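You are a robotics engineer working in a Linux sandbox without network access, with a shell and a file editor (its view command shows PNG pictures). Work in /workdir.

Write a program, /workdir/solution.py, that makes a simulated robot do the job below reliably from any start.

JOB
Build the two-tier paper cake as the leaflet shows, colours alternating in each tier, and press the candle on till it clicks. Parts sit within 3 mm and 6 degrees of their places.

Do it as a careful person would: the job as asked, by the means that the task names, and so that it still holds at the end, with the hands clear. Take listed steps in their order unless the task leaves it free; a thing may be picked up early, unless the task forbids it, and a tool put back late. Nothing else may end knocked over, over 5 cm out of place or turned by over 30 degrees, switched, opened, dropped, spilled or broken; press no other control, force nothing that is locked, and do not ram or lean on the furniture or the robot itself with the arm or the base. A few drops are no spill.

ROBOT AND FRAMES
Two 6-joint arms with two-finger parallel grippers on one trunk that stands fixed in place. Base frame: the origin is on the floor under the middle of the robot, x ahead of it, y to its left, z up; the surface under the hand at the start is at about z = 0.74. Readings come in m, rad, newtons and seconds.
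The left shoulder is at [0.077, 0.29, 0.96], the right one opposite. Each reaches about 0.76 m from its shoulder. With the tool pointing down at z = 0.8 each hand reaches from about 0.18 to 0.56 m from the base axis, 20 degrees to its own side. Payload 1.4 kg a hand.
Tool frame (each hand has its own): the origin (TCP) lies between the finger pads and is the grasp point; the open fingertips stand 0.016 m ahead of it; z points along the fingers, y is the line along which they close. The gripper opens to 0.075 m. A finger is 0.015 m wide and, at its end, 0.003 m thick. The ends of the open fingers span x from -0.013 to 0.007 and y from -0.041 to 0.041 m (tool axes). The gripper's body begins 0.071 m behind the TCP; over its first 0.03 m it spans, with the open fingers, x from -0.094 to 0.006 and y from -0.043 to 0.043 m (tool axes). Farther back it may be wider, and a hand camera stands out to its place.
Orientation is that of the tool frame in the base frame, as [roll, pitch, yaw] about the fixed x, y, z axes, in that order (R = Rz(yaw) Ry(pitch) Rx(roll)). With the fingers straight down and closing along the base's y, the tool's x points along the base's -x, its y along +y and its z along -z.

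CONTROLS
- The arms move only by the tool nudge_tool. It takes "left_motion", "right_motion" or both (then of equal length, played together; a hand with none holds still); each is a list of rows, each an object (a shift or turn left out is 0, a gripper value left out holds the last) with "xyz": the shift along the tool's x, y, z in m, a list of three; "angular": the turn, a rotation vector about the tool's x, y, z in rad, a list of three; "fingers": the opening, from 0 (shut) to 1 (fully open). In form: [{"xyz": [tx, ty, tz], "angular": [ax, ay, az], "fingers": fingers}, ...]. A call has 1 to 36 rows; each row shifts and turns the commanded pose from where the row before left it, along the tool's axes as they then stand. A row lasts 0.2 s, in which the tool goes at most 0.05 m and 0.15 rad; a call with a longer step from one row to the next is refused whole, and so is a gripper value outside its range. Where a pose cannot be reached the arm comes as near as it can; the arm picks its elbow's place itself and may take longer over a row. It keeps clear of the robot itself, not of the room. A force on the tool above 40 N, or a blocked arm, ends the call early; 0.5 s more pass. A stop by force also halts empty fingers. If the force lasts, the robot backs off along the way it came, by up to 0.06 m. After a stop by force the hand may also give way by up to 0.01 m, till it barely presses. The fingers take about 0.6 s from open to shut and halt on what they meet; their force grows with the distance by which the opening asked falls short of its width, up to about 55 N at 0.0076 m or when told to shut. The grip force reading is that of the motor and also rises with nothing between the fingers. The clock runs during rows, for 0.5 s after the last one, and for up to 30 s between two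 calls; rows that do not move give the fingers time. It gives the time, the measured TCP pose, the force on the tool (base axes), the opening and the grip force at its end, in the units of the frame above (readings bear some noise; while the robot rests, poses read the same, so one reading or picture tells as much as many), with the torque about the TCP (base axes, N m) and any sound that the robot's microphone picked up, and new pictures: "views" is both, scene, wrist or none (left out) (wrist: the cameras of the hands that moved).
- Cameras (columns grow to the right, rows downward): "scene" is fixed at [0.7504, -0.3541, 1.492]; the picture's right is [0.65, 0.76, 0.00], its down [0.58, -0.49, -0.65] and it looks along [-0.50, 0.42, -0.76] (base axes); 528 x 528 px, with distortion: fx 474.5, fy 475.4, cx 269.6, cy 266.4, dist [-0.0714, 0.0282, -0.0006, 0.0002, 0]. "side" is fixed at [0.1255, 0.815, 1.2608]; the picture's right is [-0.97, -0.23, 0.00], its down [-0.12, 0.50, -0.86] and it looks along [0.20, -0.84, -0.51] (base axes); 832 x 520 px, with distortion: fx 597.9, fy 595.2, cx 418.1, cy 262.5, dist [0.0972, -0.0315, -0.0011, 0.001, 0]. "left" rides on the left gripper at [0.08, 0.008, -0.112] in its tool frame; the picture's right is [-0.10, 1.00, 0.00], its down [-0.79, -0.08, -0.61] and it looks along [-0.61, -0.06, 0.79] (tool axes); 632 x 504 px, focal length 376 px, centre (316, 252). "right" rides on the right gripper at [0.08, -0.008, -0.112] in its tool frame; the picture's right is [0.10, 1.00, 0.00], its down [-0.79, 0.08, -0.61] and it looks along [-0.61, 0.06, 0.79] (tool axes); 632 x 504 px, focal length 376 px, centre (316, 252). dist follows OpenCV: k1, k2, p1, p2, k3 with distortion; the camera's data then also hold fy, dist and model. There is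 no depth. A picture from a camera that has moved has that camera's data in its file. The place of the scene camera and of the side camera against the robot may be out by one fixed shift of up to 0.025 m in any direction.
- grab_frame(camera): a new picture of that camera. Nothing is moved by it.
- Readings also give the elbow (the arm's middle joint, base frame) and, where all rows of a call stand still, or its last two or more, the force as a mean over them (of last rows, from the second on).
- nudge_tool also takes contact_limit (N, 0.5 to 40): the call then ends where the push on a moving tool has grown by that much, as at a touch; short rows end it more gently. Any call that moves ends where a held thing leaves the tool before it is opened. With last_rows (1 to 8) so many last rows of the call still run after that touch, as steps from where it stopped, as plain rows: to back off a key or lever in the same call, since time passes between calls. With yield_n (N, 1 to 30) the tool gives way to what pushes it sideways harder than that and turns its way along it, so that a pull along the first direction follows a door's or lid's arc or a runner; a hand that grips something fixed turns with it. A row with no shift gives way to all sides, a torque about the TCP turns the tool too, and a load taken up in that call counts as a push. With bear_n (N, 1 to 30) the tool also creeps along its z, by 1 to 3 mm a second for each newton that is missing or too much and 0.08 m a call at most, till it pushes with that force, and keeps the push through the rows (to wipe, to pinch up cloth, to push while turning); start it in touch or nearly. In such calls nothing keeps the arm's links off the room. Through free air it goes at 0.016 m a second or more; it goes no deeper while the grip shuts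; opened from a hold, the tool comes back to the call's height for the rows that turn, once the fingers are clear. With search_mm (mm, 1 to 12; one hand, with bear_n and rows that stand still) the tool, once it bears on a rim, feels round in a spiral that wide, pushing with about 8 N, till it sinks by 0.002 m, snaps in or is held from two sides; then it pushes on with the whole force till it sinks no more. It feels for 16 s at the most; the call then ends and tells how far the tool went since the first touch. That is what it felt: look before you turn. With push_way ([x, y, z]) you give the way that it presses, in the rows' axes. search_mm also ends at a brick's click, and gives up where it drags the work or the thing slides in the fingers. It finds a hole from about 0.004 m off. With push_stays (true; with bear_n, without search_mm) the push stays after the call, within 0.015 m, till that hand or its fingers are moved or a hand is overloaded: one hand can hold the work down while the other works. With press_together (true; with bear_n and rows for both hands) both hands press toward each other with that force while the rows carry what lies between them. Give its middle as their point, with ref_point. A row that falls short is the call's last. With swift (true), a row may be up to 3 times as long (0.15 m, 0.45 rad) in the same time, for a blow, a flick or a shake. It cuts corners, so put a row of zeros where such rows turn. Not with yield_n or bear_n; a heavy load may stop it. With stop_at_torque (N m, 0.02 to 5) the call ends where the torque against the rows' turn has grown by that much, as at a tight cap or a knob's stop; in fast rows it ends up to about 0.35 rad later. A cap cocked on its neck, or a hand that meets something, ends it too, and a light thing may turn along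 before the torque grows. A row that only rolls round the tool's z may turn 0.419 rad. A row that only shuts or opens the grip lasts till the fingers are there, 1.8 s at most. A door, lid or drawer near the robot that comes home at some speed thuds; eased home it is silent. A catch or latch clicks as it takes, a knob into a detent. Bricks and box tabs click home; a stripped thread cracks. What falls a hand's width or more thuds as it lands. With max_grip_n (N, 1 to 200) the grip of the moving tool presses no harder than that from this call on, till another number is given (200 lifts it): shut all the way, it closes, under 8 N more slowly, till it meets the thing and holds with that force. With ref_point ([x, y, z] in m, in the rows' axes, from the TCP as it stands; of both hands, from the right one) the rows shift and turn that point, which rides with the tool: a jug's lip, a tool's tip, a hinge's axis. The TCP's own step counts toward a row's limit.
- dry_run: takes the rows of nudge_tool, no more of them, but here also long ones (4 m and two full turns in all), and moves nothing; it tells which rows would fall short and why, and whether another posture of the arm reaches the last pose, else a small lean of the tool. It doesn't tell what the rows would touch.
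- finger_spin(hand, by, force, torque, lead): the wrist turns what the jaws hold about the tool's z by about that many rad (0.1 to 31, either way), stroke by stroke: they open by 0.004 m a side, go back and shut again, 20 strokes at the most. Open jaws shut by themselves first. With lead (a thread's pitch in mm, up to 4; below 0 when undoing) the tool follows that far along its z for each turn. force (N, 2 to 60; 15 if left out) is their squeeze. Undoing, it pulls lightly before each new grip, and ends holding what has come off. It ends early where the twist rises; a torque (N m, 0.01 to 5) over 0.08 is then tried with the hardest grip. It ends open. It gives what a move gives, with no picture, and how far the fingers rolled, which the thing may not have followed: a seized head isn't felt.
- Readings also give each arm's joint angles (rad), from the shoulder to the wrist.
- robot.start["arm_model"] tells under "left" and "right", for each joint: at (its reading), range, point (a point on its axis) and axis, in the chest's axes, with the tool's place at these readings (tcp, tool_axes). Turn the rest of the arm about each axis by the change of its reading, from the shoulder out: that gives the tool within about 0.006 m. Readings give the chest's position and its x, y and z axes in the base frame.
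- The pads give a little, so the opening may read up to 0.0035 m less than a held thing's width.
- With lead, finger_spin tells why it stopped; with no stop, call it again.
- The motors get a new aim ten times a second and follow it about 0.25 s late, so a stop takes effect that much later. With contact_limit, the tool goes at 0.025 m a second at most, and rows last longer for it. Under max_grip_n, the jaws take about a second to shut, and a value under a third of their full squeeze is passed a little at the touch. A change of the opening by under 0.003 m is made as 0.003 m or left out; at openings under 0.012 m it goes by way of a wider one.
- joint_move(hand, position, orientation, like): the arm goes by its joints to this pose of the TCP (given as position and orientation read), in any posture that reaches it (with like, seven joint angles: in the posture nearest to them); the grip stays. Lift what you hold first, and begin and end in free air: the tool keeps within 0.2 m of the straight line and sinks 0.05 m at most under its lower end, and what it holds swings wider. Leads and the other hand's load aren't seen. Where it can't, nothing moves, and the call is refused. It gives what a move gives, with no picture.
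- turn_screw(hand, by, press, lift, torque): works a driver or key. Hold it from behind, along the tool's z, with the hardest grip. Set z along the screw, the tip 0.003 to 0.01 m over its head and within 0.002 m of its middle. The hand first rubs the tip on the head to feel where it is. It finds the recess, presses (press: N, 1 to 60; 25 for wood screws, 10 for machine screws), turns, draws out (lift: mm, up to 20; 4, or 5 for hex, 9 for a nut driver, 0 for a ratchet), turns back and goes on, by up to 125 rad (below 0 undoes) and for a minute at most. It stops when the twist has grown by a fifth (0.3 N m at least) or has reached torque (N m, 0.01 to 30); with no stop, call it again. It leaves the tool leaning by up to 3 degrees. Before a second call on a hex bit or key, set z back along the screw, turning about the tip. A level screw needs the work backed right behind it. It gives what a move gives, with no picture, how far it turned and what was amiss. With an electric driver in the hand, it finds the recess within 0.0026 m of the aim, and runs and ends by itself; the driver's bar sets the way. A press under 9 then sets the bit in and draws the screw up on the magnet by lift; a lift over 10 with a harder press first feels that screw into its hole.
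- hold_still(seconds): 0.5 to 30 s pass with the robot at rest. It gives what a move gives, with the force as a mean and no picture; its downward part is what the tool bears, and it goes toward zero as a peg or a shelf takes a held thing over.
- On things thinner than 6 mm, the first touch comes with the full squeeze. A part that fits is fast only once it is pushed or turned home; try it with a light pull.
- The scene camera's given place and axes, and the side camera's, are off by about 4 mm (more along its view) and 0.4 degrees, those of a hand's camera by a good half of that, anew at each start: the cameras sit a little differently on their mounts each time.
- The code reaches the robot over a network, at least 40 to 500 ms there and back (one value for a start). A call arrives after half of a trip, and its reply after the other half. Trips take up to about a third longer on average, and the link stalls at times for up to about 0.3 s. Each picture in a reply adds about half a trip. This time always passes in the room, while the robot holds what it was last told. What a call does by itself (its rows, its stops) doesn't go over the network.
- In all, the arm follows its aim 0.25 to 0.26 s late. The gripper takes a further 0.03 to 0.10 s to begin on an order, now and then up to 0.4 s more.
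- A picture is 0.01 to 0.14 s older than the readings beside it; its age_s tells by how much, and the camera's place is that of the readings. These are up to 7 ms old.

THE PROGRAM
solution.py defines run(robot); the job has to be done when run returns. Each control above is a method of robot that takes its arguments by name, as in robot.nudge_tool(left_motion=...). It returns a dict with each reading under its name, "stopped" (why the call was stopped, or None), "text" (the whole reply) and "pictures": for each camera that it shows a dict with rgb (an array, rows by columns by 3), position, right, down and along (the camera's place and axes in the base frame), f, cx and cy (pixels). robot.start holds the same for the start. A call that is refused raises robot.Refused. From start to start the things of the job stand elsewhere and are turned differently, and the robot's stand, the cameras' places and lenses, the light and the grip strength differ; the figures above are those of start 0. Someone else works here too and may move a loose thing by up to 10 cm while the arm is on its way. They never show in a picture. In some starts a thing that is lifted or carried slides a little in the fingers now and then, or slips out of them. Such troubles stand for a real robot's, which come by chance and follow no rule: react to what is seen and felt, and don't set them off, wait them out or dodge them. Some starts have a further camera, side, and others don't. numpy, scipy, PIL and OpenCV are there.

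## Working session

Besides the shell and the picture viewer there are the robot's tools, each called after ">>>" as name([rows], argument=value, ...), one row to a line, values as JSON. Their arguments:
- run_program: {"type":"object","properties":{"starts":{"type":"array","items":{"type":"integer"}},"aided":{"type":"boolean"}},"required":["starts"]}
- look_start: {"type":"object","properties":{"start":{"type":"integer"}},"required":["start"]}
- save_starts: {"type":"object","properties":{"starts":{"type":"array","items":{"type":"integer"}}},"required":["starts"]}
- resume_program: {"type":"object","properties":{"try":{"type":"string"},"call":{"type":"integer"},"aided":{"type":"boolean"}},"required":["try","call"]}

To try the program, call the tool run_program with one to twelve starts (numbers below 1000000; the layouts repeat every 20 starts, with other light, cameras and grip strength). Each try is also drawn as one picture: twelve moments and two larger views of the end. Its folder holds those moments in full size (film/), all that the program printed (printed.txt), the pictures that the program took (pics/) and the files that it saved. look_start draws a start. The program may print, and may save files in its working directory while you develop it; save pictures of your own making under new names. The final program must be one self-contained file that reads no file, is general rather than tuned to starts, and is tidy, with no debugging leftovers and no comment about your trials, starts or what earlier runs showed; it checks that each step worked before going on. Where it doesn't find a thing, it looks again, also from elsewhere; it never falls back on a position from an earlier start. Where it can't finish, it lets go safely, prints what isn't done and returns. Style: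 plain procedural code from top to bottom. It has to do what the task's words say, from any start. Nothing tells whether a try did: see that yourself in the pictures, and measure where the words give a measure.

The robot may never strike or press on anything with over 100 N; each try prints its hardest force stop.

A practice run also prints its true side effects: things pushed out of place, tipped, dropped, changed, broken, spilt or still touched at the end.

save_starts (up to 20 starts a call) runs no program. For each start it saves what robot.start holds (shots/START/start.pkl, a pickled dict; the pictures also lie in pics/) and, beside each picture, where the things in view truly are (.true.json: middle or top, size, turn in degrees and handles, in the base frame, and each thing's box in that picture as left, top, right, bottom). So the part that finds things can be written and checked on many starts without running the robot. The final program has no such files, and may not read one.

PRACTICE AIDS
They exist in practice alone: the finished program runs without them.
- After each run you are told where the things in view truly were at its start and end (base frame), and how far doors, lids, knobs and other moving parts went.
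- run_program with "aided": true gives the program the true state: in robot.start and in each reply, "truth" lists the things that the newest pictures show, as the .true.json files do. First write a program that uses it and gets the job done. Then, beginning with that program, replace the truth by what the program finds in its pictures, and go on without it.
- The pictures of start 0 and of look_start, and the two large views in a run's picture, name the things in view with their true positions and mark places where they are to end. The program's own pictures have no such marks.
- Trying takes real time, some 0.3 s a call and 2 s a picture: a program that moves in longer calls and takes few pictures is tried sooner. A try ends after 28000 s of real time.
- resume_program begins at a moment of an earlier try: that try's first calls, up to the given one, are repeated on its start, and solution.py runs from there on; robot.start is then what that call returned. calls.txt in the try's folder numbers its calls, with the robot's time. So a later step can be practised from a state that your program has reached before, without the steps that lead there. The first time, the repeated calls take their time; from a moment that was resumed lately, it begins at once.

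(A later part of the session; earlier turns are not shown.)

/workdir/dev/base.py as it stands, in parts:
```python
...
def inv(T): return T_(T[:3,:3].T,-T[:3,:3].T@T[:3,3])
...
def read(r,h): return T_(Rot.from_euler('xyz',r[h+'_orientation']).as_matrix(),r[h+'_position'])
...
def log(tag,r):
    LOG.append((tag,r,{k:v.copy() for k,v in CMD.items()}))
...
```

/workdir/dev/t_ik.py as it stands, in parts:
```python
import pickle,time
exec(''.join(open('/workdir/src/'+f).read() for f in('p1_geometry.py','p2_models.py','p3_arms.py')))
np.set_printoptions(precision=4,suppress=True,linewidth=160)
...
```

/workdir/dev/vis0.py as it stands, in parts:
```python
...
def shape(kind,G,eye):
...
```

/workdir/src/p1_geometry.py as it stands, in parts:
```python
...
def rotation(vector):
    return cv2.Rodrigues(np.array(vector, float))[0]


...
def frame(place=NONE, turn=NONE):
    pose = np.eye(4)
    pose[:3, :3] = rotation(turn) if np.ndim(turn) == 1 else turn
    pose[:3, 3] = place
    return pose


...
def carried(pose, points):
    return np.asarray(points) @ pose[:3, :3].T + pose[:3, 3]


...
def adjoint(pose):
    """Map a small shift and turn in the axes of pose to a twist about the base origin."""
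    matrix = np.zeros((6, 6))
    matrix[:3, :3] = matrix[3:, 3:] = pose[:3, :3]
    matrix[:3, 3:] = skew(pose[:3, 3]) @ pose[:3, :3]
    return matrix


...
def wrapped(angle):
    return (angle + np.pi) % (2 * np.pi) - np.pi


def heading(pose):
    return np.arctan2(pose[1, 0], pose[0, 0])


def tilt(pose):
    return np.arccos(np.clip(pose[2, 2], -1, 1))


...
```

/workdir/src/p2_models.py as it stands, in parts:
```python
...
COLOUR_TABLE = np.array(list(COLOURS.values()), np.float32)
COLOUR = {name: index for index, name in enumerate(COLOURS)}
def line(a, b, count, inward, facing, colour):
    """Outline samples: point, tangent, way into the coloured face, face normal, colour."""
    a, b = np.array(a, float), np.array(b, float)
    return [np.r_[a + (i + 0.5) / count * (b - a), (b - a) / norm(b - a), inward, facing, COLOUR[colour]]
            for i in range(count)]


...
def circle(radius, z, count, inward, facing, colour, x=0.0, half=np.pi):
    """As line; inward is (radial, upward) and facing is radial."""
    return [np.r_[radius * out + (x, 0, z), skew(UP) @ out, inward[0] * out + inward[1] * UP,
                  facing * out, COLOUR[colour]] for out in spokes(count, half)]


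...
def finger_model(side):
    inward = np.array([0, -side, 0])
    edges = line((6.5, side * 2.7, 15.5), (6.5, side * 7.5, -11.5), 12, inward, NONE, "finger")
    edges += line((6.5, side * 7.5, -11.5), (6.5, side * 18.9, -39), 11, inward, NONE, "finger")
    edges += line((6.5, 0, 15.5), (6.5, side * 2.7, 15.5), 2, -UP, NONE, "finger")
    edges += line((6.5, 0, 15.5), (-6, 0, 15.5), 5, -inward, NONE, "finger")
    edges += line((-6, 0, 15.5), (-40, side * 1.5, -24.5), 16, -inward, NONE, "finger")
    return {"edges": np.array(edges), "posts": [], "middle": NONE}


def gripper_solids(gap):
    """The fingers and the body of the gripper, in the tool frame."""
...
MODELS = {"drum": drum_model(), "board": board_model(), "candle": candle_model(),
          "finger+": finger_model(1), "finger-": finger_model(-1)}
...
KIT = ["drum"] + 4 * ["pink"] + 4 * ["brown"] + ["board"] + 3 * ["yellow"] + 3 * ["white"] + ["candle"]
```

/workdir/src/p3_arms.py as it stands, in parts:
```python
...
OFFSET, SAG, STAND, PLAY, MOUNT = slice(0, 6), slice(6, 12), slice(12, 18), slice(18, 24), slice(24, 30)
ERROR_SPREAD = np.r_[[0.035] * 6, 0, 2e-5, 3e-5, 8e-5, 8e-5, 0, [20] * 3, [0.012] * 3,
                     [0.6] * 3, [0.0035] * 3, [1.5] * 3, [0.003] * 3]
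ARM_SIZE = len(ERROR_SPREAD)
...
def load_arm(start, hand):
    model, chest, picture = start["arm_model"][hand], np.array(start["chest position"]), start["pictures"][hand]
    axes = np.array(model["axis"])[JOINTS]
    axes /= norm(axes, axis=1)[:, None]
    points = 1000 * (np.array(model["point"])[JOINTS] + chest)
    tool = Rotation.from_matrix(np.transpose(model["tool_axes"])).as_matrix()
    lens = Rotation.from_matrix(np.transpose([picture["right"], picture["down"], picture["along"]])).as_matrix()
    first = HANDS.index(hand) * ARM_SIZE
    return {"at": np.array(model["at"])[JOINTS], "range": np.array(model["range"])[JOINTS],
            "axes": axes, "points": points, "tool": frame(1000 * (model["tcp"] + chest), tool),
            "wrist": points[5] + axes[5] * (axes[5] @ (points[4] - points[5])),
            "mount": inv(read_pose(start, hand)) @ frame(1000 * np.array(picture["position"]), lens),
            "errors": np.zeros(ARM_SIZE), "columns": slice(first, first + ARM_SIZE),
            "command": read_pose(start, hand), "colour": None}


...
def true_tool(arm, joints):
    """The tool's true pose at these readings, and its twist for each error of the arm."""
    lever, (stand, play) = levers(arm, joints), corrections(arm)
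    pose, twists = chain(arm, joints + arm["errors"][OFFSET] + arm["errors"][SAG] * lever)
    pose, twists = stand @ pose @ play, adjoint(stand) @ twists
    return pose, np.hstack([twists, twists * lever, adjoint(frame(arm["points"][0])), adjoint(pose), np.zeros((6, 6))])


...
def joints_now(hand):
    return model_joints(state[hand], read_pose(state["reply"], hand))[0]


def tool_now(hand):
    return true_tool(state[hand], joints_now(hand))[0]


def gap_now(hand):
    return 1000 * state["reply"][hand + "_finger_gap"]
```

```bash
cd /workdir/src; python3 - <<'E'
s=open('p2_models.py').read()
s=s.replace('''    edges = line((6.5, side * 2.7, 15.5), (6.5, side * 7.5, -11.5), 12, inward, NONE, "finger")
    edges += line((6.5, side * 7.5, -11.5), (6.5, side * 18.9, -39), 11, inward, NONE, "finger")
    edges += line((6.5, 0, 15.5), (6.5, side * 2.7, 15.5), 2, -UP, NONE, "finger")
    edges += line((6.5, 0, 15.5), (-6, 0, 15.5), 5, -inward, NONE, "finger")
    edges += line((-6, 0, 15.5), (-40, side * 1.5, -24.5), 16, -inward, NONE, "finger")
''','''    edges = line((6.8, side * 2.7, 15.8), (6.8, side * 7.5, -11.2), 12, inward, NONE, "finger")
    edges += line((6.8, side * 7.5, -11.2), (6.8, side * 19, -38.7), 11, inward, NONE, "finger")
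    edges += line((6.8, 0, 15.8), (6.8, side * 2.7, 15.8), 2, -UP, NONE, "finger")
    edges += line((6.8, 0, 15.8), (-5.8, 0, 15.8), 5, -inward, NONE, "finger")
    edges += line((-5.8, 0, 15.8), (-40.1, side * 1.5, -24.2), 16, -inward, NONE, "finger")
''')
open('p2_models.py','w').write(s)
E
cat > p4_vision.py <<'E'
# ---------------------------------------------------------------- the filter

SIZE = 2 * ARM_SIZE + 6 * len(KIT)
FIT_SLACK = np.diag(np.r_[[0.15] * 3, [0.003] * 3] ** 2)
GOOD_MATCH = 0.55


def start_filter(start):
    state.update(reply=start, spread=np.zeros((SIZE, SIZE)), parts=[])
    for hand in HANDS:
        arm = state[hand] = load_arm(start, hand)
        arm["last_look"] = joints_now(hand)
        pose, twists = true_tool(arm, arm["last_look"])
        rows = (inv(adjoint(pose)) @ twists)[:3]
        state["spread"][arm["columns"], arm["columns"]] = np.linalg.solve(
            np.eye(ARM_SIZE) + np.diag(ERROR_SPREAD ** 2) @ rows.T @ rows / 10 ** 2, np.diag(ERROR_SPREAD ** 2))
    for index, kind in enumerate(KIT):
        first = 2 * ARM_SIZE + 6 * index
        state["parts"].append({"kind": kind, "pose": None, "hand": None, "doubt": True, "match": None,
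                               "placed": False, "columns": slice(first, first + 6)})


def known_parts():
    return [part for part in state["parts"] if part["pose"] is not None]


def pose_of(part):
    return tool_now(part["hand"]) @ part["pose"] if part["hand"] else part["pose"]


def middle_of(part):
    return carried(pose_of(part), MODELS[part["kind"]]["middle"])


def loosen(part, level, upward, tip, turn):
    """Allow that a part has moved by about so much."""
    turn = 0 if MODELS[part["kind"]]["round"] else turn
    state["spread"][part["columns"], part["columns"]] += np.diag(np.square([level, level, upward, tip, tip, turn]))


def put(part, pose, *spread):
    """Set the pose of a part afresh."""
    part["pose"] = pose
    state["spread"][part["columns"]] = state["spread"][:, part["columns"]] = 0
    loosen(part, *spread)


def forget_play(hand):
    """What the arm model misses holds only near the posture in which it was seen."""
    arm, joints = state[hand], joints_now(hand)
    keep = 0.95 * np.exp(-norm(joints - arm["last_look"]) / 0.7)
    columns = np.arange(SIZE)[arm["columns"]][PLAY]
    arm["last_look"] = joints
    arm["errors"][PLAY] *= keep
    state["spread"][columns] *= keep
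    state["spread"][:, columns] *= keep
    state["spread"][columns, columns] += (1 - keep ** 2) * ERROR_SPREAD[PLAY] ** 2


def snapshot():
    return (state["spread"].copy(), [state[hand]["errors"].copy() for hand in HANDS],
            [part["pose"] for part in state["parts"]])


def restore(saved):
    state["spread"] = saved[0].copy()
    for hand, errors in zip(HANDS, saved[1]):
        state[hand]["errors"] = errors.copy()
    for part, pose in zip(state["parts"], saved[2]):
        part["pose"] = pose


def advance(step):
    for hand in HANDS:
        state[hand]["errors"] += step[state[hand]["columns"]]
    for part in known_parts():
        middle = MODELS[part["kind"]]["middle"]
        shift, turn = step[part["columns"]].reshape(2, 3)
        part["pose"] = part["pose"] @ frame(middle + shift, turn) @ frame(-middle)


def filter_step(terms, taken):
    """The step that best meets the terms, after the step already taken, and the new spread."""
    weight, pull = np.zeros((SIZE, SIZE)), np.zeros(SIZE)
    for link, rows, misses, weights in terms:
        local = (rows.T * weights) @ rows
        slack = link.T @ inv(np.eye(6) + local @ FIT_SLACK)
        weight += slack @ local @ link
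        pull += slack @ ((rows.T * weights) @ misses)
    spread = np.linalg.solve(np.eye(SIZE) + state["spread"] @ weight, state["spread"])
    spread = (spread + spread.T) / 2
    return spread @ (pull + weight @ taken) - taken, spread


# ---------------------------------------------------------------- seeing

def make_view(hand, picture):
    arm, rgb = state[hand], picture["rgb"].astype(np.float32)
    logs = np.log(cv2.GaussianBlur(rgb, (0, 0), 0.8) + 4)
    tint = np.dstack([logs[..., 0] - logs[..., 1], logs[..., 2] - logs[..., 1], logs[..., 1]])
    teal = (tint[..., 0] < -0.1) & (abs(tint[..., 1] + 0.02) < 0.22) & (tint[..., 2] > 4.2)
    arm["teal"] += teal.sum() * np.r_[np.median(tint[teal], 0), 1] if teal.any() else 0
    view = {"hand": hand, "tint": tint - (arm["teal"][:3] / arm["teal"][3]).astype(np.float32), "maps": {},
            "lab": cv2.GaussianBlur(cv2.cvtColor(rgb / 255, cv2.COLOR_RGB2Lab), (0, 0), 0.8),
            "f": picture["f"], "centre": np.array([picture["cx"], picture["cy"]]) - 0.5,
            "size": np.array(rgb.shape[1::-1]), "joints": joints_now(hand), "gap": gap_now(hand)}
    aim(view)
    return view


def aim(view):
    """Bring the camera of a view, and all that can hide things in it, up to the filter."""
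    arm = state[view["hand"]]
    view["tool"], view["twists"] = true_tool(arm, view["joints"])
    view["camera"] = view["tool"] @ arm["mount"] @ frame(*arm["errors"][MOUNT].reshape(2, 3))
    view["near"] = [(view["tool"], solid + (0, 0, 0, 2.5)) for solid in gripper_solids(view["gap"])]
    view["far"] = []
    for part in known_parts():
        view["near" if part["hand"] else "far"] += [(pose_of(part), solid) for solid in MODELS[part["kind"]]["solids"]]


def project(view, points):
    local = (points - view["camera"][:3, 3]) @ view["camera"][:3, :3]
    return local[..., :2] / np.maximum(local[..., 2:], 1) * view["f"] + view["centre"]


def in_sight(view, points, solids):
    """The indices of the points that lie in the picture with no solid before them."""
    eye, pixels = view["camera"][:3, 3], project(view, points)
    seen = np.flatnonzero(((pixels > 4) & (pixels < view["size"] - 5)).all(1))
    points = points + 2 * (eye - points) / norm(eye - points, axis=1)[:, None]
    for pose, planes in solids:
        normals = planes[:, :3] @ pose[:3, :3].T
        start = (points[seen] - pose[:3, 3]) @ normals.T - planes[:, 3]
        change = normals @ (eye - pose[:3, 3]) - planes[:, 3] - start + 1e-9
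        enter = np.where(change < 0, -start / change, 0).max(1, initial=0)
        seen = seen[enter >= np.where(change > 0, -start / change, 1).min(1, initial=1)]
    return seen


def likeness(tint, colours):
    table = COLOUR_TABLE[colours]
    return np.exp(-0.5 * np.square((tint - table[..., :3]) / table[..., 3:]).sum(-1))


def link_of(view, part):
    """How the filter's state moves a part against the camera, in the axes of the part."""
    columns, link = state[view["hand"]]["columns"], np.zeros((6, SIZE))
    link[:, columns][:, MOUNT] = -adjoint(view["camera"])
    if not part["hand"]:
        link[:, columns] -= view["twists"]
    centre = pose_of(part) @ frame(MODELS[part["kind"]]["middle"])
    link = inv(adjoint(centre)) @ link
    if "columns" in part:
        link[:, part["columns"]] = np.eye(6)
    return link, centre


def pixel_rows(view, centre, points, normals):
    """How far points move along normals in the picture as their part moves."""
    local = (points - view["camera"][:3, 3]) @ view["camera"][:3, :3]
    slope = np.c_[normals, -(normals * local[:, :2]).sum(1) / local[:, 2]] * view["f"] / local[:, 2:]
    slope = slope @ view["camera"][:3, :3].T @ centre[:3, :3]
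    return np.c_[slope, np.cross(carried(inv(centre), points), slope)]


def outline(view, part):
    """The visible outline of a part: points, pixels, outward normals in the picture and colours."""
    model, pose, eye = MODELS[part["kind"]], pose_of(part), view["camera"][:3, 3]
    edges = [model["edges"]]
    for x, radius, low, high, count, colour in model["posts"]:
        ray = (carried(inv(pose), eye) - (x, 0, 0)) * (1, 1, 0)
        for side in (-1, 1):
            out = rotation(side * np.arccos(min(radius / norm(ray), 1)) * UP) @ ray / norm(ray)
            edges.append(line(radius * out + (x, 0, low), radius * out + (x, 0, high), count, -out, NONE, colour))
    edges = np.vstack(edges)
    points = carried(pose, edges[:, :3])
    along, inward, facing = (edges[:, i:i + 3] @ pose[:3, :3].T for i in (3, 6, 9))
    rays = (eye - points) / norm(eye - points, axis=1)[:, None]
    keep = (abs((along * rays).sum(1)) < 0.95) & (~facing.any(1) | ((facing * rays).sum(1) > 0.15))
    keep = np.flatnonzero(keep)
    keep = keep[in_sight(view, points[keep], view["near"] + view["far"] if "columns" in part else [])]
    points, along, inward = points[keep], along[keep], inward[keep]
    pixels = project(view, points)
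    normals = (project(view, points + 0.1 * along) - pixels)[:, ::-1] * (1, -1)
    normals /= norm(normals, axis=1)[:, None]
    normals[((project(view, points + 0.01 * inward) - pixels) * normals).sum(1) > 0] *= -1
    return points, pixels, normals, edges[keep, 12].astype(int)


def edges_near(view, pixels, normals, colours, reach):
    """Steps in the picture along each normal: their offsets, and how well each fits the colour."""
    steps, along = np.arange(-reach - 2, reach + 3), normals[:, ::-1] * (1, -1)
    lab = tint = 0
    for aside in (-1.5, 0, 1.5):
        xy = ((pixels + aside * along)[:, None] + steps[:, None] * normals[:, None]).astype(np.float32)
        lab = lab + cv2.remap(view["lab"], xy, None, cv2.INTER_LINEAR, borderMode=cv2.BORDER_REPLICATE) / 3
        tint = tint + cv2.remap(view["tint"], xy, None, cv2.INTER_LINEAR, borderMode=cv2.BORDER_REPLICATE) / 3
    slope = norm(lab[:, 2:] - lab[:, :-2], axis=2)
    before, here, after = slope[:, :-2], slope[:, 1:-1], slope[:, 2:]
    peak = (here > before) & (here >= after)
    offsets = steps[2:-2] + peak * 0.5 * (before - after) / np.minimum(before - 2 * here + after, -1e-6)
    inside = np.sqrt(likeness(tint[:, :-4], colours[:, None])) * np.where(colours == COLOUR["any"], 0.5, 1)[:, None]
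    return offsets, peak * here ** 2 / (here ** 2 + 25) * (0.05 + 0.95 * inside)


def fit_outlines(view, parts):
    """Fit the filter to the edges in the view, and note in each part how well it matches."""
    taken, spread = np.zeros(SIZE), state["spread"]
    for shrinks in ((1, 0.7), (0.5, 0.35), (0.2, 0)):
        samples = []
        for part in parts:
            points, pixels, normals, colours = outline(view, part)
            part["match"] = None
            if np.count_nonzero(colours) >= 14:
                link, centre = link_of(view, part)
                rows = pixel_rows(view, centre, points, normals)
                blur = np.clip(np.sqrt(((rows @ link @ state["spread"]) * (rows @ link)).sum(1)), 2, 7)
                reach = int(3 + 2.2 * shrinks[0] * blur.max())
                samples.append((part, link, rows, colours, blur, *edges_near(view, pixels, normals, colours, reach)))
        step = np.zeros(SIZE)
        for shrink in np.repeat(shrinks, 2):
            terms = []
            for part, link, rows, colours, blur, offsets, strengths in samples:
                width = np.maximum(shrink * blur, 1)
                odds = strengths * np.exp(-0.5 * ((offsets - (rows @ (link @ step))[:, None]) / width[:, None]) ** 2)
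                total = odds.sum(1)
                found = total / (total + 0.15)
                part["match"] = found[colours > 0].mean()
                terms.append((link, rows, (odds * offsets).sum(1) / (total + 1e-9), found / width ** 2))
            step, spread = filter_step(terms, taken)
        advance(step)
        taken += step
        aim(view)
    state["spread"] = spread


def open_pixels(view):
    """Where the picture is not covered by the hand or what it holds."""
    if "open" not in view:
        columns, rows = np.meshgrid(*(np.arange(2, size, 4) for size in view["size"]))
        rays = np.c_[(np.c_[columns.ravel(), rows.ravel()] - view["centre"]) / view["f"], np.ones(rows.size)]
        mask = np.zeros(rows.size, np.float32)
        mask[in_sight(view, carried(view["camera"], 400 * rays), view["near"])] = 1
        view["open"] = cv2.resize(mask.reshape(rows.shape), tuple(view["size"]), interpolation=cv2.INTER_NEAREST)
    return view["open"]


def colour_scores(view, faces, places, turn):
    """How well the face samples show their colours when turned and set at each of the places."""
    pixels = project(view, places[:, None] + faces[:, :3] @ rotation(turn * UP).T)
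    pixels = np.clip(np.rint(pixels), 0, view["size"] - 1).astype(int)
    index = pixels[..., 1] * view["size"][0] + pixels[..., 0]
    shown, scores = open_pixels(view).ravel()[index], np.ones(len(places))
    colours = np.unique(faces[:, 3]).astype(int)
    for colour in colours:
        if abs(colour) not in view["maps"]:
            view["maps"][abs(colour)] = np.sqrt(likeness(view["tint"], abs(colour))).ravel()
        group = faces[:, 3] == colour
        hits, count = (view["maps"][abs(colour)][index[:, group]] * shown[:, group]).sum(1), shown[:, group].sum(1)
        if colour > 0:
            scores *= (hits / np.maximum(count, 0.6 * group.sum())) ** (1 / (colours > 0).sum())
        else:
            scores *= 1 - 0.7 * hits / np.maximum(count, 1)
    return scores


def colour_search(view, faces, pivot, radius, turn, count=1):
    """The best level moves, within a radius and a turn about pivot, of face samples: (score, move)."""
    faces = faces - np.r_[pivot, 0]
    step = np.clip(radius / 4, 2, 6)
    line_of_steps = np.arange(-(radius // step), radius // step + 1) * step
    places = pivot + np.array(np.meshgrid(line_of_steps, line_of_steps, 0)).reshape(3, -1).T
    places = places[(abs(project(view, places) - view["centre"]) < view["size"] / 2 + 60).all(1)]
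    turns = np.arange(-(turn // (step / 18)), turn // (step / 18) + 1) * step / 18
    scores = np.array([colour_scores(view, faces, places, angle) for angle in turns])
    around = np.array(np.meshgrid((-1, 0, 1), (-1, 0, 1), 0)).reshape(3, -1).T
    moves = []
    while len(moves) < count and scores.size and scores.max() > 0.2:
        row, column = np.unravel_index(scores.argmax(), scores.shape)
        place, angle = places[column], turns[row]
        scores[:, norm(places - place, axis=1) < 22] = 0
        for fine in (step / 2, step / 3, step / 5):
            angles = angle + (np.array([-1, 0, 1]) * fine / 18 if turn else np.zeros(1))
            local = np.array([colour_scores(view, faces, place + fine * around, a) for a in angles])
            row, column = np.unravel_index(local.argmax(), local.shape)
            place, angle = place + fine * around[column], angles[row]
        moves.append((local.max(), frame(place, angle * UP) @ frame(-pivot)))
    return moves


def faces_of(kind, pose):
    faces = MODELS[kind]["faces"]
    return np.c_[carried(pose, faces[:, :3]), faces[:, 3]]


def align(view, part):
    """Find a part by its colours where the filter is too unsure to go by edges."""
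    link, centre = link_of(view, part)
    unsure = np.sqrt(np.diag(link @ state["spread"] @ link.T))
    faces = faces_of(part["kind"], part["pose"])
    seen = faces[in_sight(view, faces[:, :3], view["near"] + view["far"])]
    if unsure[:2].max() < 1.5 or len(seen) < 0.6 * len(faces):
        return
    turn = 0 if MODELS[part["kind"]]["round"] else 3 * unsure[5] + 0.1
    for score, move in colour_search(view, faces, centre[:3, 3], min(3 * unsure[:2].max() + 4, 45), turn):
        if score > 0.45:
            points = seen[:, :3].repeat(2, 0)
            normals = np.tile(np.eye(2), (len(seen), 1))
            misses = ((project(view, carried(move, points)) - project(view, points)) * normals).sum(1)
            rows = pixel_rows(view, centre, points, normals)
            weights = np.full(len(rows), 0.5 / np.square(rows[:, :2]).sum())
            step, state["spread"] = filter_step([(link, rows, misses, weights)], np.zeros(SIZE))
            advance(step)
            aim(view)


def discover(view, kind):
    """Give what shows of this kind, and is not yet explained, to the parts that are in doubt."""
    model, camera = MODELS[kind], view["camera"]
    family = [part for part in state["parts"] if part["kind"] == kind]
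    ahead = camera[:3, :3] @ (0, -0.3, 1)
    rest = frame(camera[:3, 3] + ahead * (TRAY_HEIGHT - camera[2, 3]) / ahead[2])
    pivot, radius = carried(rest, model["middle"]), 1.1 * (camera[2, 3] - TRAY_HEIGHT)
    for score, move in colour_search(view, faces_of(kind, rest), pivot, radius, 0 if model["round"] else np.pi,
                                     len(family) + 2):
        place = carried(move, pivot)
        doubted = [part for part in family if part["doubt"] and not part["hand"]]
        explained = any(norm((middle_of(part) - place)[:2]) < (25 if part["match"] else 45)
                        for part in family if not part["doubt"])
        if score < 0.4 or explained or not doubted:
            continue
        part = min(doubted, key=lambda other: 150 if other["pose"] is None else norm(middle_of(other) - place))
        saved = snapshot()
        put(part, move @ rest, 3, 0.3 if kind == "drum" else 4, 0.003 if kind == "drum" else 0.05, 0.1)
        aim(view)
        fit_outlines(view, [part])
        if (part["match"] or 0) > GOOD_MATCH:
            part["doubt"] = False
        else:
            restore(saved)
            part["match"] = None
            aim(view)


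def study(hand, picture):
    """Take in a new picture from a hand's camera."""
    forget_play(hand)
    view = make_view(hand, picture)
    fingers = [{"kind": kind, "hand": hand, "pose": frame((0, side * view["gap"] / 2, 0))}
               for kind, side in (("finger+", 1), ("finger-", -1))]
    parts = [part for part in known_parts() if part["hand"] in (None, hand)]
    for part in parts:
        if not part["doubt"] and not part["hand"]:
            align(view, part)
    saved = snapshot()
    for _ in range(4):
        fit_outlines(view, fingers + parts)
        poor = [part for part in parts if part["match"] is not None and part["match"] < GOOD_MATCH]
        if not poor:
            break
        limit = (min(part["match"] for part in poor) + GOOD_MATCH) / 2
        parts = [part for part in parts if part["match"] is None or part["match"] > limit]
        restore(saved)
        aim(view)
    for part in known_parts():
        if part["match"] is not None:
            part["doubt"] = part["match"] < GOOD_MATCH
    for kind in dict.fromkeys(part["kind"] for part in state["parts"] if part["doubt"]):
        discover(view, kind)
    return view


E
sed -i 's/"command": read_pose(start, hand), "colour": None}/"command": read_pose(start, hand), "teal": np.array([-0.2, -0.01, 4.92, 1.0])}/' p3_arms.py
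cat > /workdir/dev/lib.py <<'E'
import pickle,time,json,glob,sys,os
exec(compile(''.join(open(f).read() for f in sorted(glob.glob('/workdir/src/p*.py'))),'/workdir/tmp/all.py','exec'))
open('/workdir/tmp/all.py','w').write(''.join(open(f).read() for f in sorted(glob.glob('/workdir/src/p*.py'))))
exec(open('/workdir/dev/show.py').read())
E
cat > /workdir/dev/show.py <<'E'
np.set_printoptions(precision=2,suppress=True,linewidth=170)
def draw(view,rgb,k=2):
    im=cv2.resize(rgb[:,:,::-1],None,fx=k,fy=k,interpolation=cv2.INTER_CUBIC);aim(view)
    fingers=[{"kind":kind,"hand":view['hand'],"pose":frame((0,side*view["gap"]/2,0))} for kind,side in(("finger+",1),("finger-",-1))]
    for p in known_parts()+fingers:
        if p['hand'] not in(None,view['hand']): continue
        px=outline(view,p)[1]
        for u in px: cv2.circle(im,tuple(int(v) for v in np.rint(((u+.5)*k-.5)*16)),int(8*k+2),(0,0,255) if p.get('doubt') else (0,255,0),-1,cv2.LINE_AA,4)
        if len(px) and p.get('match') is not None: cv2.putText(im,'%d:%.2f'%([q is p for q in state['parts']].index(True),p['match']),tuple(int(v) for v in px.mean(0)*k),0,.3*k,(255,0,0),k)
    return im
def truth_list(things):
    B=[]
    for t in things:
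        n=t['name'].split();R=rotation(np.radians(t['yaw'])*UP);c=np.array(t['centre'])*1e3;c[2]=t['foot_top_z'][0]*1e3
        if 'wedge' in n: B.append((n[1],frame(c-R@[48.5 if n[0]=='large' else 32,0,0],R),t['tilt']))
        elif 'drum' in n or 'board' in n: B.append(('drum' if 'drum' in n else 'board',frame(c),t['tilt']))
    return B
def truth_start(s):
    T={}
    for f in glob.glob(f'/workdir/shots/{s}/pics/*.true.json'):
        for t in json.load(open(f))['things']: T[(t['name'],tuple(t['centre']))]=t
    return truth_list([T[k] for k in sorted(T)])
def compare(B):
    "rigid fit of the estimate to the truth; residuals"
    pr=[]
    for i,p in enumerate(state['parts']):
        if p['pose'] is None or p['hand']: continue
        m=MODELS[p['kind']]['middle'];c=[(norm(carried(T,m)-middle_of(p)),j) for j,(k,T,_) in enumerate(B) if k==p['kind']]
        if c: pr.append((i,p,B[min(c)[1]][1],min(c)[0]))
    if len(pr)<2: return pr,None,None
    a=np.array([middle_of(p) for _,p,_,_ in pr]);b=np.array([carried(T,MODELS[p['kind']]['middle']) for _,p,T,_ in pr])
    a0,b0=a-a.mean(0),b-b.mean(0);th=np.arctan2((a0[:,0]*b0[:,1]-a0[:,1]*b0[:,0]).sum(),(a0[:,:2]*b0[:,:2]).sum())
    r=a0@rotation(th*UP).T-b0
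    e=np.array([np.r_[rr,0 if MODELS[p['kind']]['round'] else np.degrees(wrapped(heading(p['pose'])+th-heading(T))),np.degrees(tilt(p['pose']))] for rr,(_,p,T,_) in zip(r,pr)])
    return pr,e,np.r_[a.mean(0)-b.mean(0),np.degrees(th)]
def matches(): return ' '.join(('%d:%.2f%s'%(i,p['match'],'?'*int(p['doubt']))) for i,p in enumerate(state['parts']) if p['match'] is not None)
E
cat > /workdir/dev/t_start.py <<'E'
exec(open('/workdir/dev/lib.py').read())
for s in map(int,sys.argv[1:]):
    d=pickle.load(open(f'/workdir/shots/{s}/start.pkl','rb'));start_filter(d);ims=[];t=time.time()
    for h in HANDS:
        v=study(h,d['pictures'][h]);print(s,h,matches());ims.append(draw(v,d['pictures'][h]['rgb']))
    pr,e,g=compare(truth_start(s))
    if e is not None: print('   t %.1f'%(time.time()-t),'n',len(known_parts()),'gauge',g,'max',np.abs(e).max(0))
    cv2.imwrite(f'/workdir/tmp/s{s}.png',np.hstack(ims))
E
cd /workdir; OMP_NUM_THREADS=1 python3 dev/t_start.py $(seq 0 19)
```

```text
0 left 0:0.72 1:0.82 5:0.75 6:0.77 10:0.78
0 right 0:0.73 2:0.78 5:0.81 6:0.59 9:0.77 10:0.81 11:0.80 12:0.61 13:0.64 14:0.79 15:0.63
   t 5.5 n 12 gauge [-4.72  8.83 -0.08  1.47] max [  2.18   4.94   4.58 126.49   9.6 ]
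1 left 0:0.76 1:0.81 2:0.75 5:0.78 6:0.79 7:0.81 10:0.76
1 right 9:0.77 11:0.78 13:0.81 14:0.77
   t 4.6 n 11 gauge [ 1.79  1.32  0.29 -0.87] max [  8.07  25.17   2.87 133.09   7.08]
2 left 1:0.79 2:0.79 3:0.80 5:0.79 6:0.79 7:0.77 10:0.77
2 right 10:0.77 11:0.79 13:0.81 14:0.68 15:0.78
   t 5.3 n 11 gauge [-10.43  -1.39  -0.2   -0.93] max [  5.81   9.9    1.97 122.01   5.45]
3 left 0:0.76 1:0.84 2:0.83 3:0.75 4:0.78 5:0.79
3 right 0:0.76 3:0.77 5:0.81 10:0.74 11:0.79 12:0.76 13:0.81 14:0.80 15:0.71 16:0.57
   t 4.4 n 13 gauge [-14.66  17.51   0.44   0.57] max [0.84 1.04 2.31 0.56 1.72]
4 left 0:0.73 1:0.80 2:0.78 3:0.78 5:0.76 6:0.76
4 right 0:0.76 9:0.75 10:0.80 11:0.62 13:0.62 16:0.59
   t 4.9 n 11 gauge [ 3.57 -9.51  0.61 -1.84] max [  2.96   3.58   2.89 125.56   4.23]
5 left 0:0.76 1:0.81 2:0.80 3:0.79 5:0.82 6:0.82 7:0.80 9:0.79 10:0.79 11:0.61 13:0.75
5 right 9:0.76 12:0.77 14:0.79
   t 5.1 n 13 gauge [-10.     1.78  -0.88  -2.17] max [  3.42   4.77   4.59 118.15   6.45]
6 left 0:0.79 1:0.77 5:0.76
6 right 0:0.59 9:0.73 10:0.71 11:0.78 12:0.63 13:0.75 14:0.78 15:0.56
   t 4.4 n 10 gauge [10.68 40.79 -2.82 -3.84] max [ 9.   69.69  6.86 11.29  3.25]
7 left 0:0.74 1:0.79 2:0.81 3:0.78 4:0.76 5:0.73 6:0.73 7:0.75
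7 right 9:0.79 10:0.81 13:0.82 14:0.70 15:0.68
   t 4.6 n 13 gauge [-5.91  7.68 -1.08 -2.83] max [ 15.68  12.94   7.05 136.09   4.12]
8 left 0:0.76 1:0.82 2:0.79 3:0.81 5:0.81 6:0.78 7:0.70
8 right 0:0.76 3:0.78 5:0.83 6:0.80 9:0.74 10:0.80 11:0.56 13:0.79 16:0.59
   t 4.6 n 12 gauge [-13.03   2.91   0.1    1.79] max [ 52.4   14.67   2.91 134.27   3.08]
9 left 0:0.75 1:0.81 2:0.74 3:0.77 5:0.71 6:0.77 10:0.72 11:0.57
9 right 0:0.78 2:0.80 10:0.74 11:0.57 12:0.65 13:0.82 14:0.66 15:0.75 16:0.56
   t 5.1 n 13 gauge [-0.44 -3.63 -0.47  2.13] max [  3.86   3.16   2.12 121.41   3.44]
10 left 0:0.75 1:0.82 2:0.79 3:0.61 4:0.82 5:0.77 6:0.76
10 right 0:0.78 2:0.81 10:0.79 11:0.61 12:0.77 13:0.81 14:0.75 15:0.59
   t 4.5 n 13 gauge [  7.21 -18.57  -0.56   0.35] max [  3.05   1.88   1.51 120.55   2.98]
11 left 0:0.74 1:0.82 2:0.81 5:0.74 6:0.76
11 right 0:0.78 10:0.80 13:0.83 16:0.59
   t 4.9 n 8 gauge [ 0.08 -5.5  -0.05 -0.9 ] max [3.33 1.61 1.25 1.4  2.49]
12 left 0:0.77 1:0.81 2:0.82 3:0.80 5:0.77 6:0.81 7:0.79 9:0.68 10:0.73 11:0.77 13:0.68 14:0.67
12 right 0:0.76 4:0.78 9:0.67 10:0.77 11:0.70 12:0.71 13:0.62 14:0.80 16:0.57
   t 5.4 n 15 gauge [-8.42  2.51  0.53  0.49] max [3.51 3.79 2.56 0.95 7.66]
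13 left 5:0.78 13:0.57
13 right 10:0.61 14:0.79 15:0.67
   t 4.7 n 5 gauge [-30.39  92.98   0.05 -13.15] max [126.65 350.98   3.04  93.47   2.35]
14 left 0:0.76 1:0.80 2:0.83 3:0.77 4:0.77 5:0.81 6:0.77 7:0.75 9:0.79 10:0.67 11:0.61 13:0.76
14 right 10:0.68 13:0.75 14:0.83 15:0.75
   t 4.8 n 14 gauge [ 14.73 -19.99  -0.6    1.08] max [ 23.51  11.63   7.04 131.86   5.06]
15 left 0:0.77 1:0.78 2:0.83 3:0.76 5:0.77 6:0.75 9:0.76 10:0.81 11:0.78 13:0.67 14:0.69
15 right 0:0.77 1:0.85 7:0.79 9:0.76 10:0.79 11:0.77 12:0.65 13:0.56 14:0.61 15:0.74
   t 5.6 n 14 gauge [ 18.84 -22.01  -0.44  -0.83] max [ 57.22   3.35   1.63 129.31   3.27]
16 left 0:0.75 1:0.81 5:0.73 6:0.77 7:0.55
16 right 0:0.78 2:0.81 10:0.74 11:0.77 12:0.76 13:0.82 14:0.61 15:0.76
   t 4.3 n 12 gauge [-19.91  -8.06  -0.06   1.49] max [ 25.85  18.04   4.97 135.51   6.81]
17 left 0:0.76 1:0.81 2:0.85 5:0.80 6:0.80 10:0.67
17 right 0:0.77 3:0.80 10:0.60 11:0.75 12:0.80 13:0.81 14:0.68 15:0.78 16:0.58
   t 4.9 n 13 gauge [-8.76 10.27 -0.22 -0.09] max [  3.71   2.55   1.42 119.79   7.11]
18 left 0:0.72 1:0.82 2:0.82 3:0.78 4:0.79 5:0.78 6:0.79 7:0.73 8:0.55 9:0.68 10:0.75 11:0.76 16:0.56
18 right 0:0.76 3:0.77 9:0.70 10:0.78 11:0.71 12:0.79 13:0.83 14:0.76 15:0.63
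   t 4.3 n 17 gauge [  1.76 -14.02   0.18  -2.74] max [ 15.37  15.62   3.14 125.07   1.7 ]
19 left 0:0.77 1:0.80 5:0.76
19 right 10:0.70 11:0.68 13:0.80 14:0.79 15:0.82
   t 5.1 n 8 gauge [-12.66  16.26  -0.02  -2.75] max [  9.74  18.77   3.04 111.91   2.3 ]
```

View /workdir/tmp/s0.png

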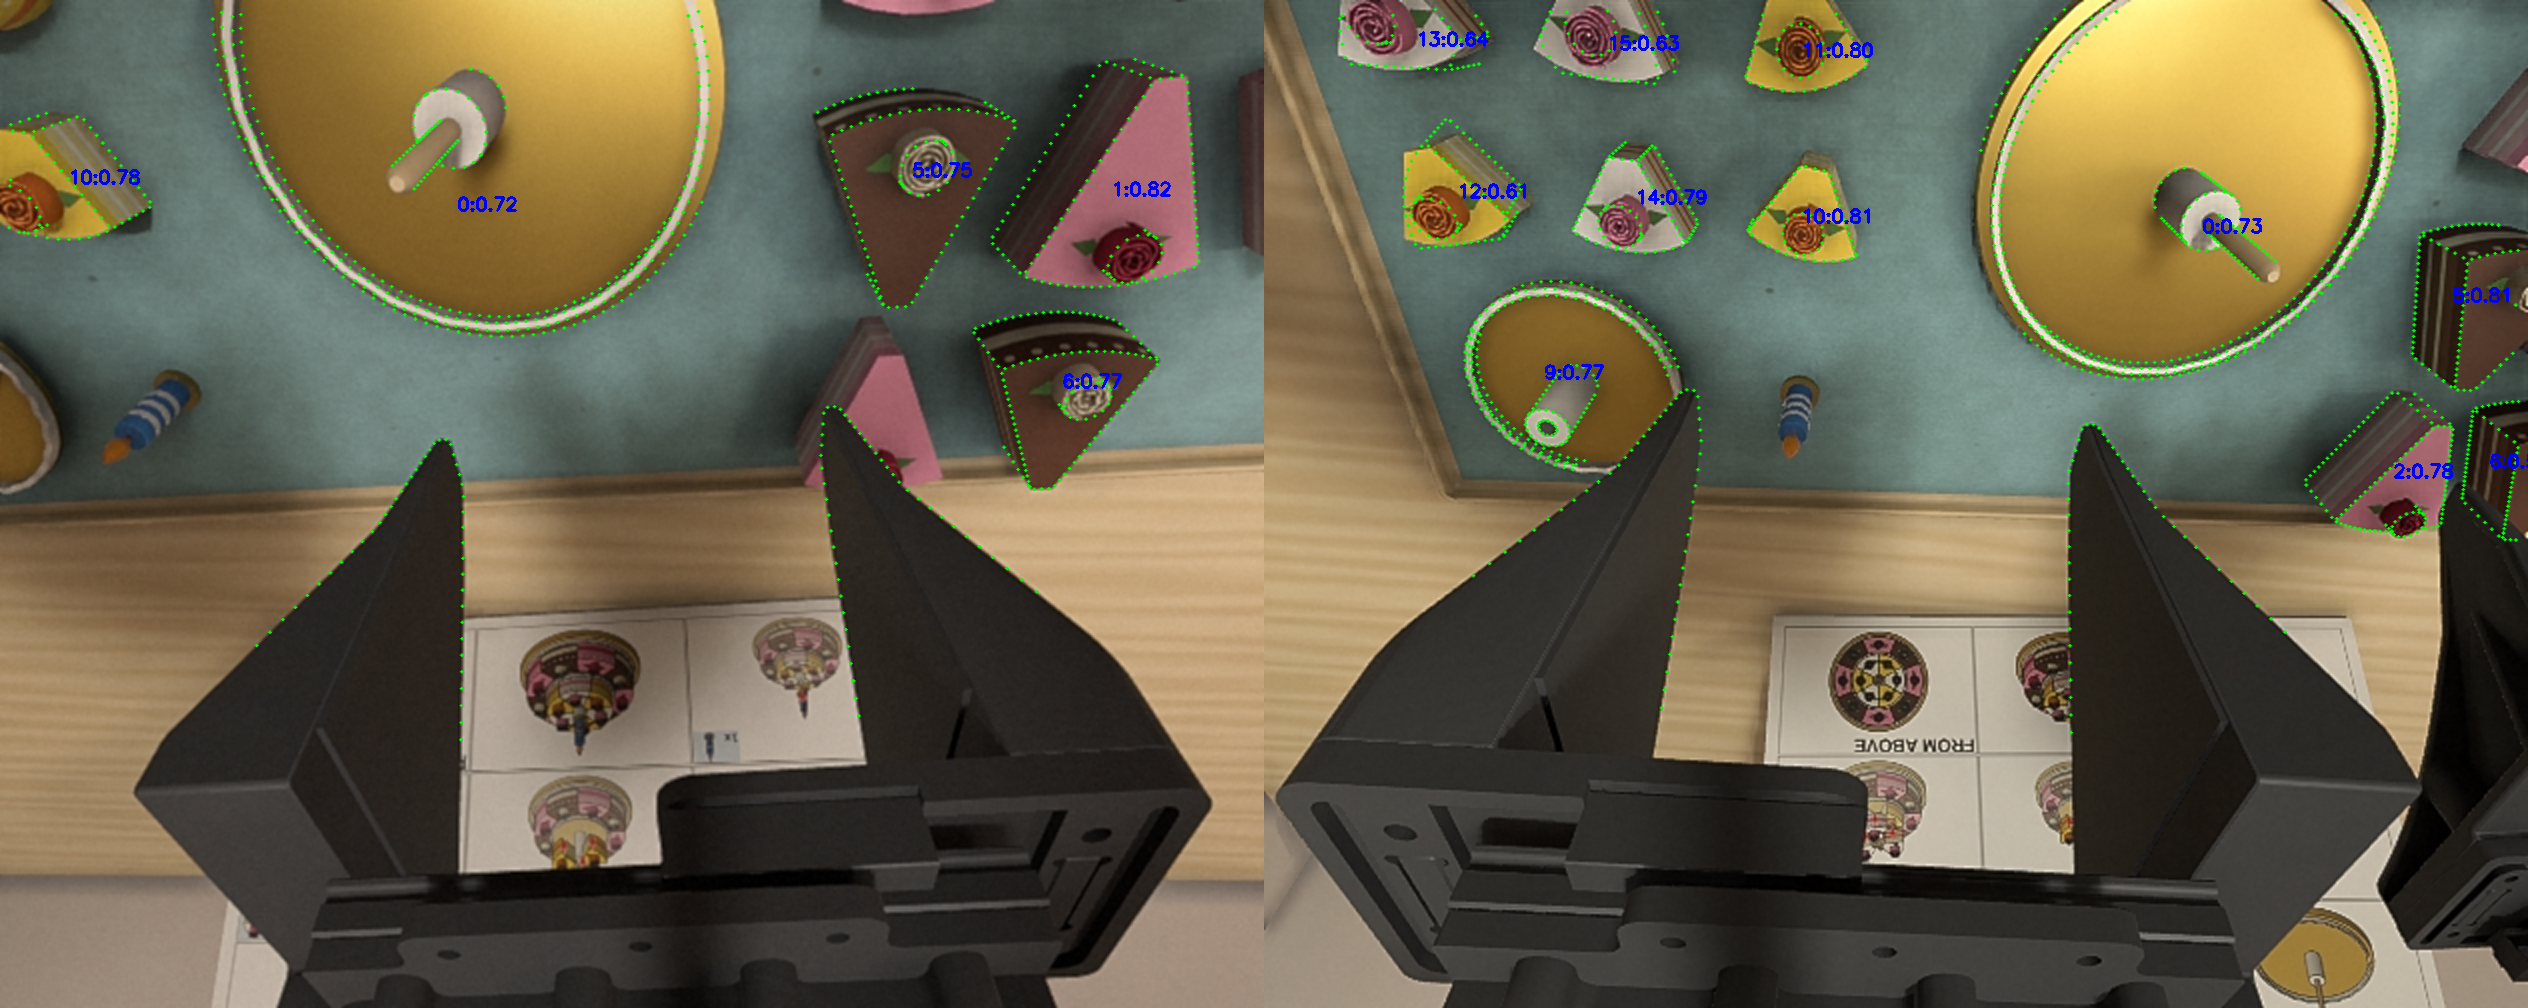

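View /workdir/tmp/s13.png

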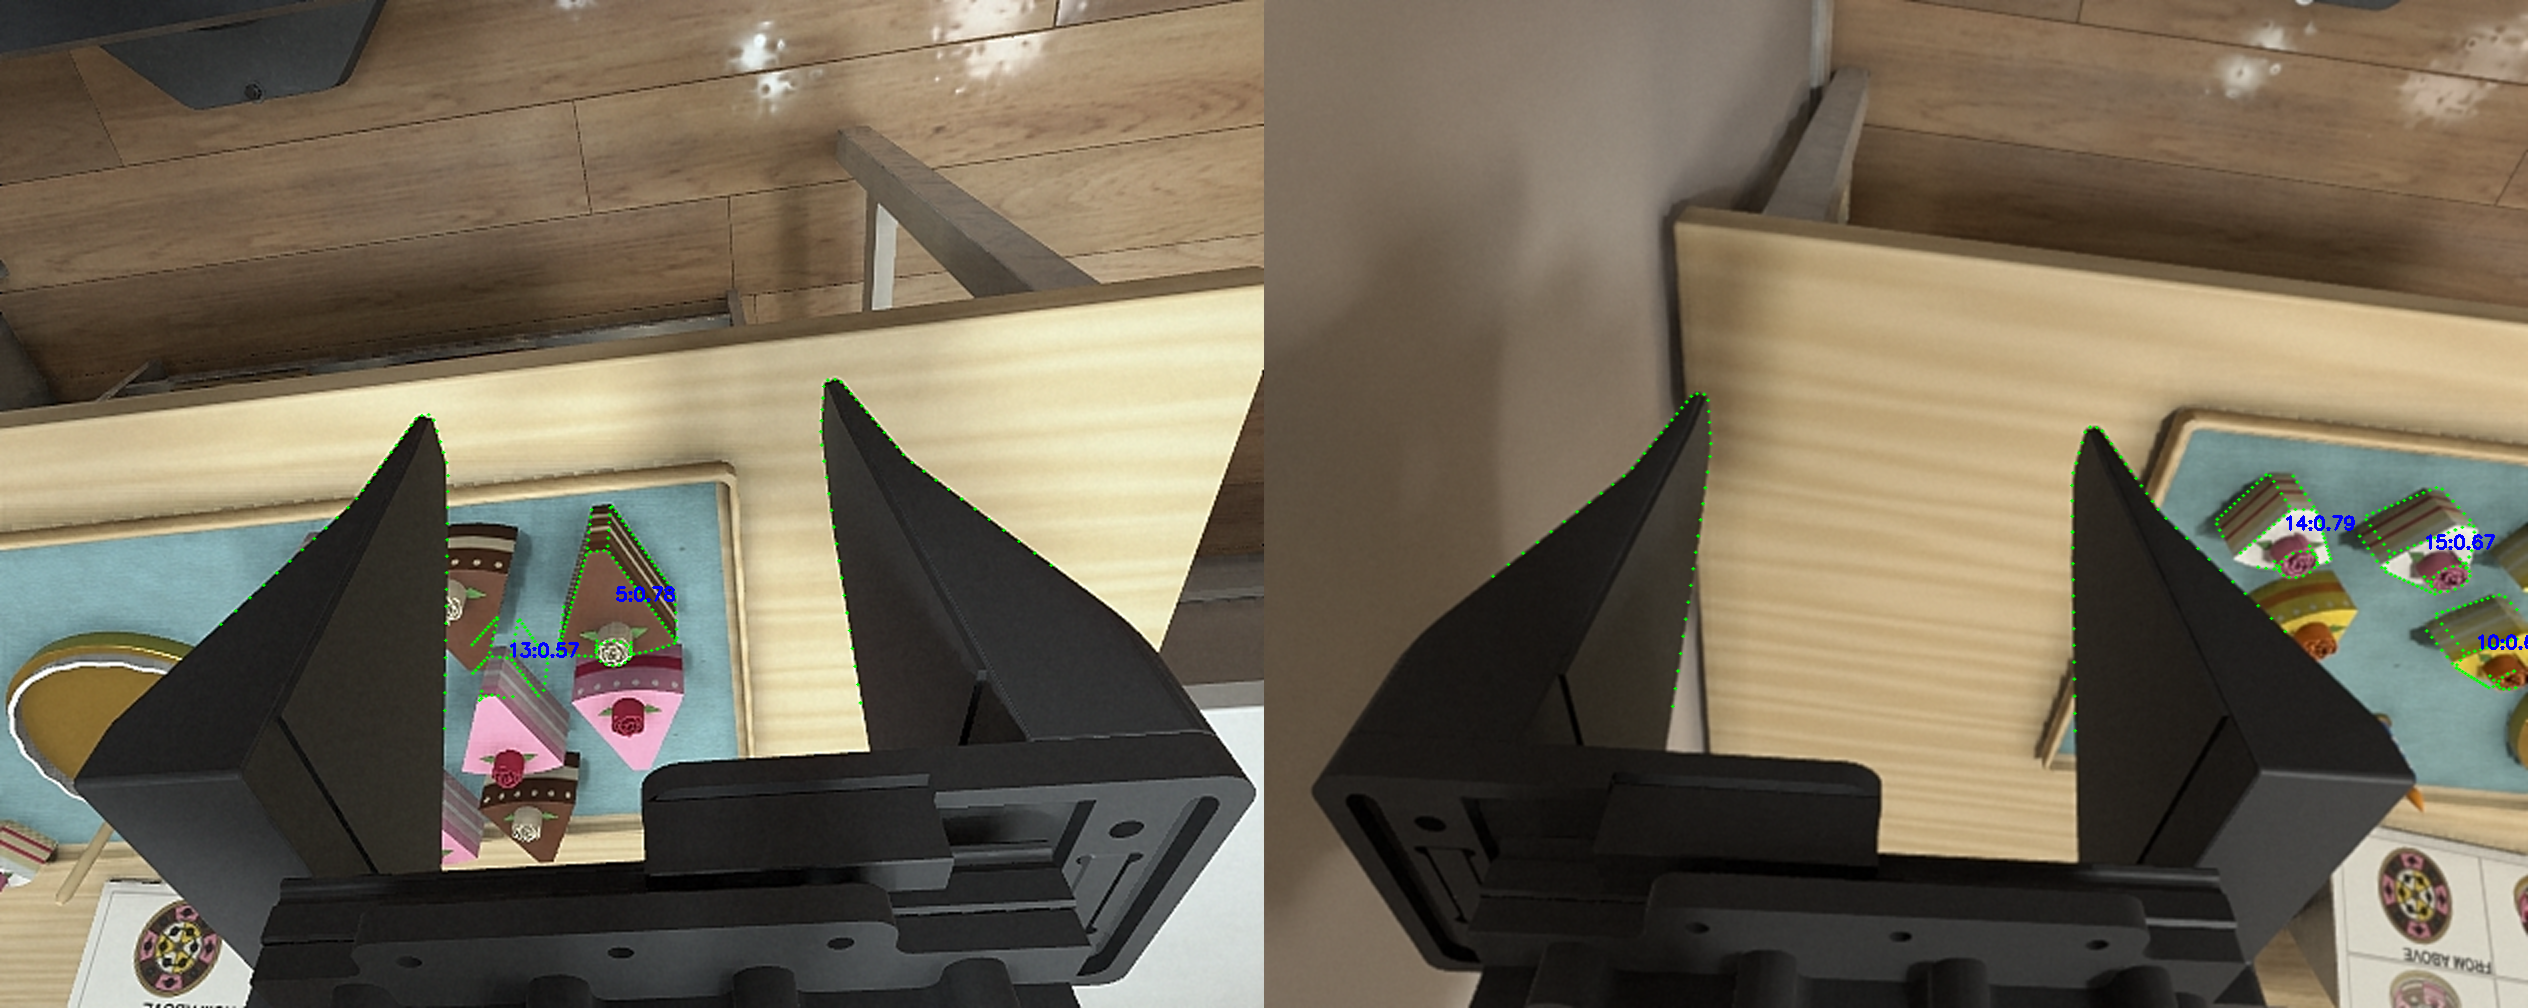

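```bash
cd /workdir; cat > dev/t_col.py <<'E'
exec(open('/workdir/dev/lib.py').read())
# candle close-ups
ims=[];A=[]
for s in [0,3,4,5,8,9,10,11,12,15,16,17,18,20,23,24,28,29,30,31]:
    d=pickle.load(open(f'/workdir/shots/{s}/start.pkl','rb'));start_filter(d)
    for h in HANDS:
        v=make_view(h,d['pictures'][h]);t=v['tint'];m=((t[...,1]>.2)&(t[...,0]<-.1)&(t[...,2]>-1.5)&(open_pixels(v)>0)).astype(np.uint8)
        n,l,st,c=cv2.connectedComponentsWithStats(cv2.dilate(m,np.ones((9,9))))
        if n<2: continue
        i=1+st[1:,4].argmax()
        if st[i,4]<400: continue
        x,y=c[i].astype(int)
        if not(40<x<590 and 40<y<330): continue
        mm=cv2.erode(m,np.ones((2,2)))*(l==i)>0
        print(s,h,np.percentile(t[mm],[16,50,84],axis=0).T.ravel())
        ims.append(cv2.resize(d['pictures'][h]['rgb'][y-40:y+40,x-40:x+40,::-1],(320,320),interpolation=cv2.INTER_CUBIC))
ims=ims[:15]
while len(ims)%5: ims.append(ims[0]*0)
cv2.imwrite('tmp/m.png',np.vstack([np.hstack(ims[i:i+5]) for i in range(0,len(ims),5)]))
E
OMP_NUM_THREADS=1 python3 dev/t_col.py
```

```text
0 left [-0.35 -0.29 -0.23  0.35  0.38  0.41 -0.83 -0.65 -0.54]
4 right [-0.27 -0.25 -0.19  0.36  0.38  0.39 -0.3  -0.21 -0.15]
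5 left [-0.39 -0.32 -0.25  0.33  0.37  0.41 -0.55 -0.33 -0.15]
8 right [-0.28 -0.21 -0.18  0.31  0.33  0.34 -0.92 -0.87 -0.81]
9 right [-0.34 -0.27 -0.21  0.34  0.37  0.4  -0.42 -0.25 -0.15]
10 right [-0.34 -0.26 -0.2   0.31  0.35  0.37 -1.26 -1.02 -0.92]
11 right [-0.32 -0.26 -0.22  0.36  0.39  0.4  -0.46 -0.33 -0.19]
16 left [-0.37 -0.29 -0.22  0.33  0.36  0.38 -1.06 -0.79 -0.65]
17 left [-0.38 -0.31 -0.24  0.35  0.39  0.4  -0.73 -0.5  -0.42]
18 right [-0.32 -0.27 -0.21  0.35  0.38  0.4  -0.63 -0.54 -0.45]
23 left [-0.36 -0.28 -0.22  0.33  0.36  0.38 -0.88 -0.7  -0.57]
23 right [-0.33 -0.27 -0.22  0.32  0.37  0.4  -0.85 -0.75 -0.68]
24 left [-0.36 -0.27 -0.21  0.32  0.35  0.38 -0.81 -0.73 -0.63]
24 right [-0.28 -0.23 -0.19  0.33  0.35  0.37 -0.85 -0.76 -0.69]
28 right [-0.36 -0.28 -0.24  0.34  0.37  0.39 -0.71 -0.62 -0.53]
29 right [-0.36 -0.29 -0.24  0.35  0.38  0.41 -0.48 -0.29 -0.15]
31 left [-0.33 -0.28 -0.22  0.35  0.38  0.4  -0.32 -0.29 -0.25]
31 right [-0.32 -0.27 -0.21  0.37  0.39  0.4  -0.43 -0.26 -0.18]
```

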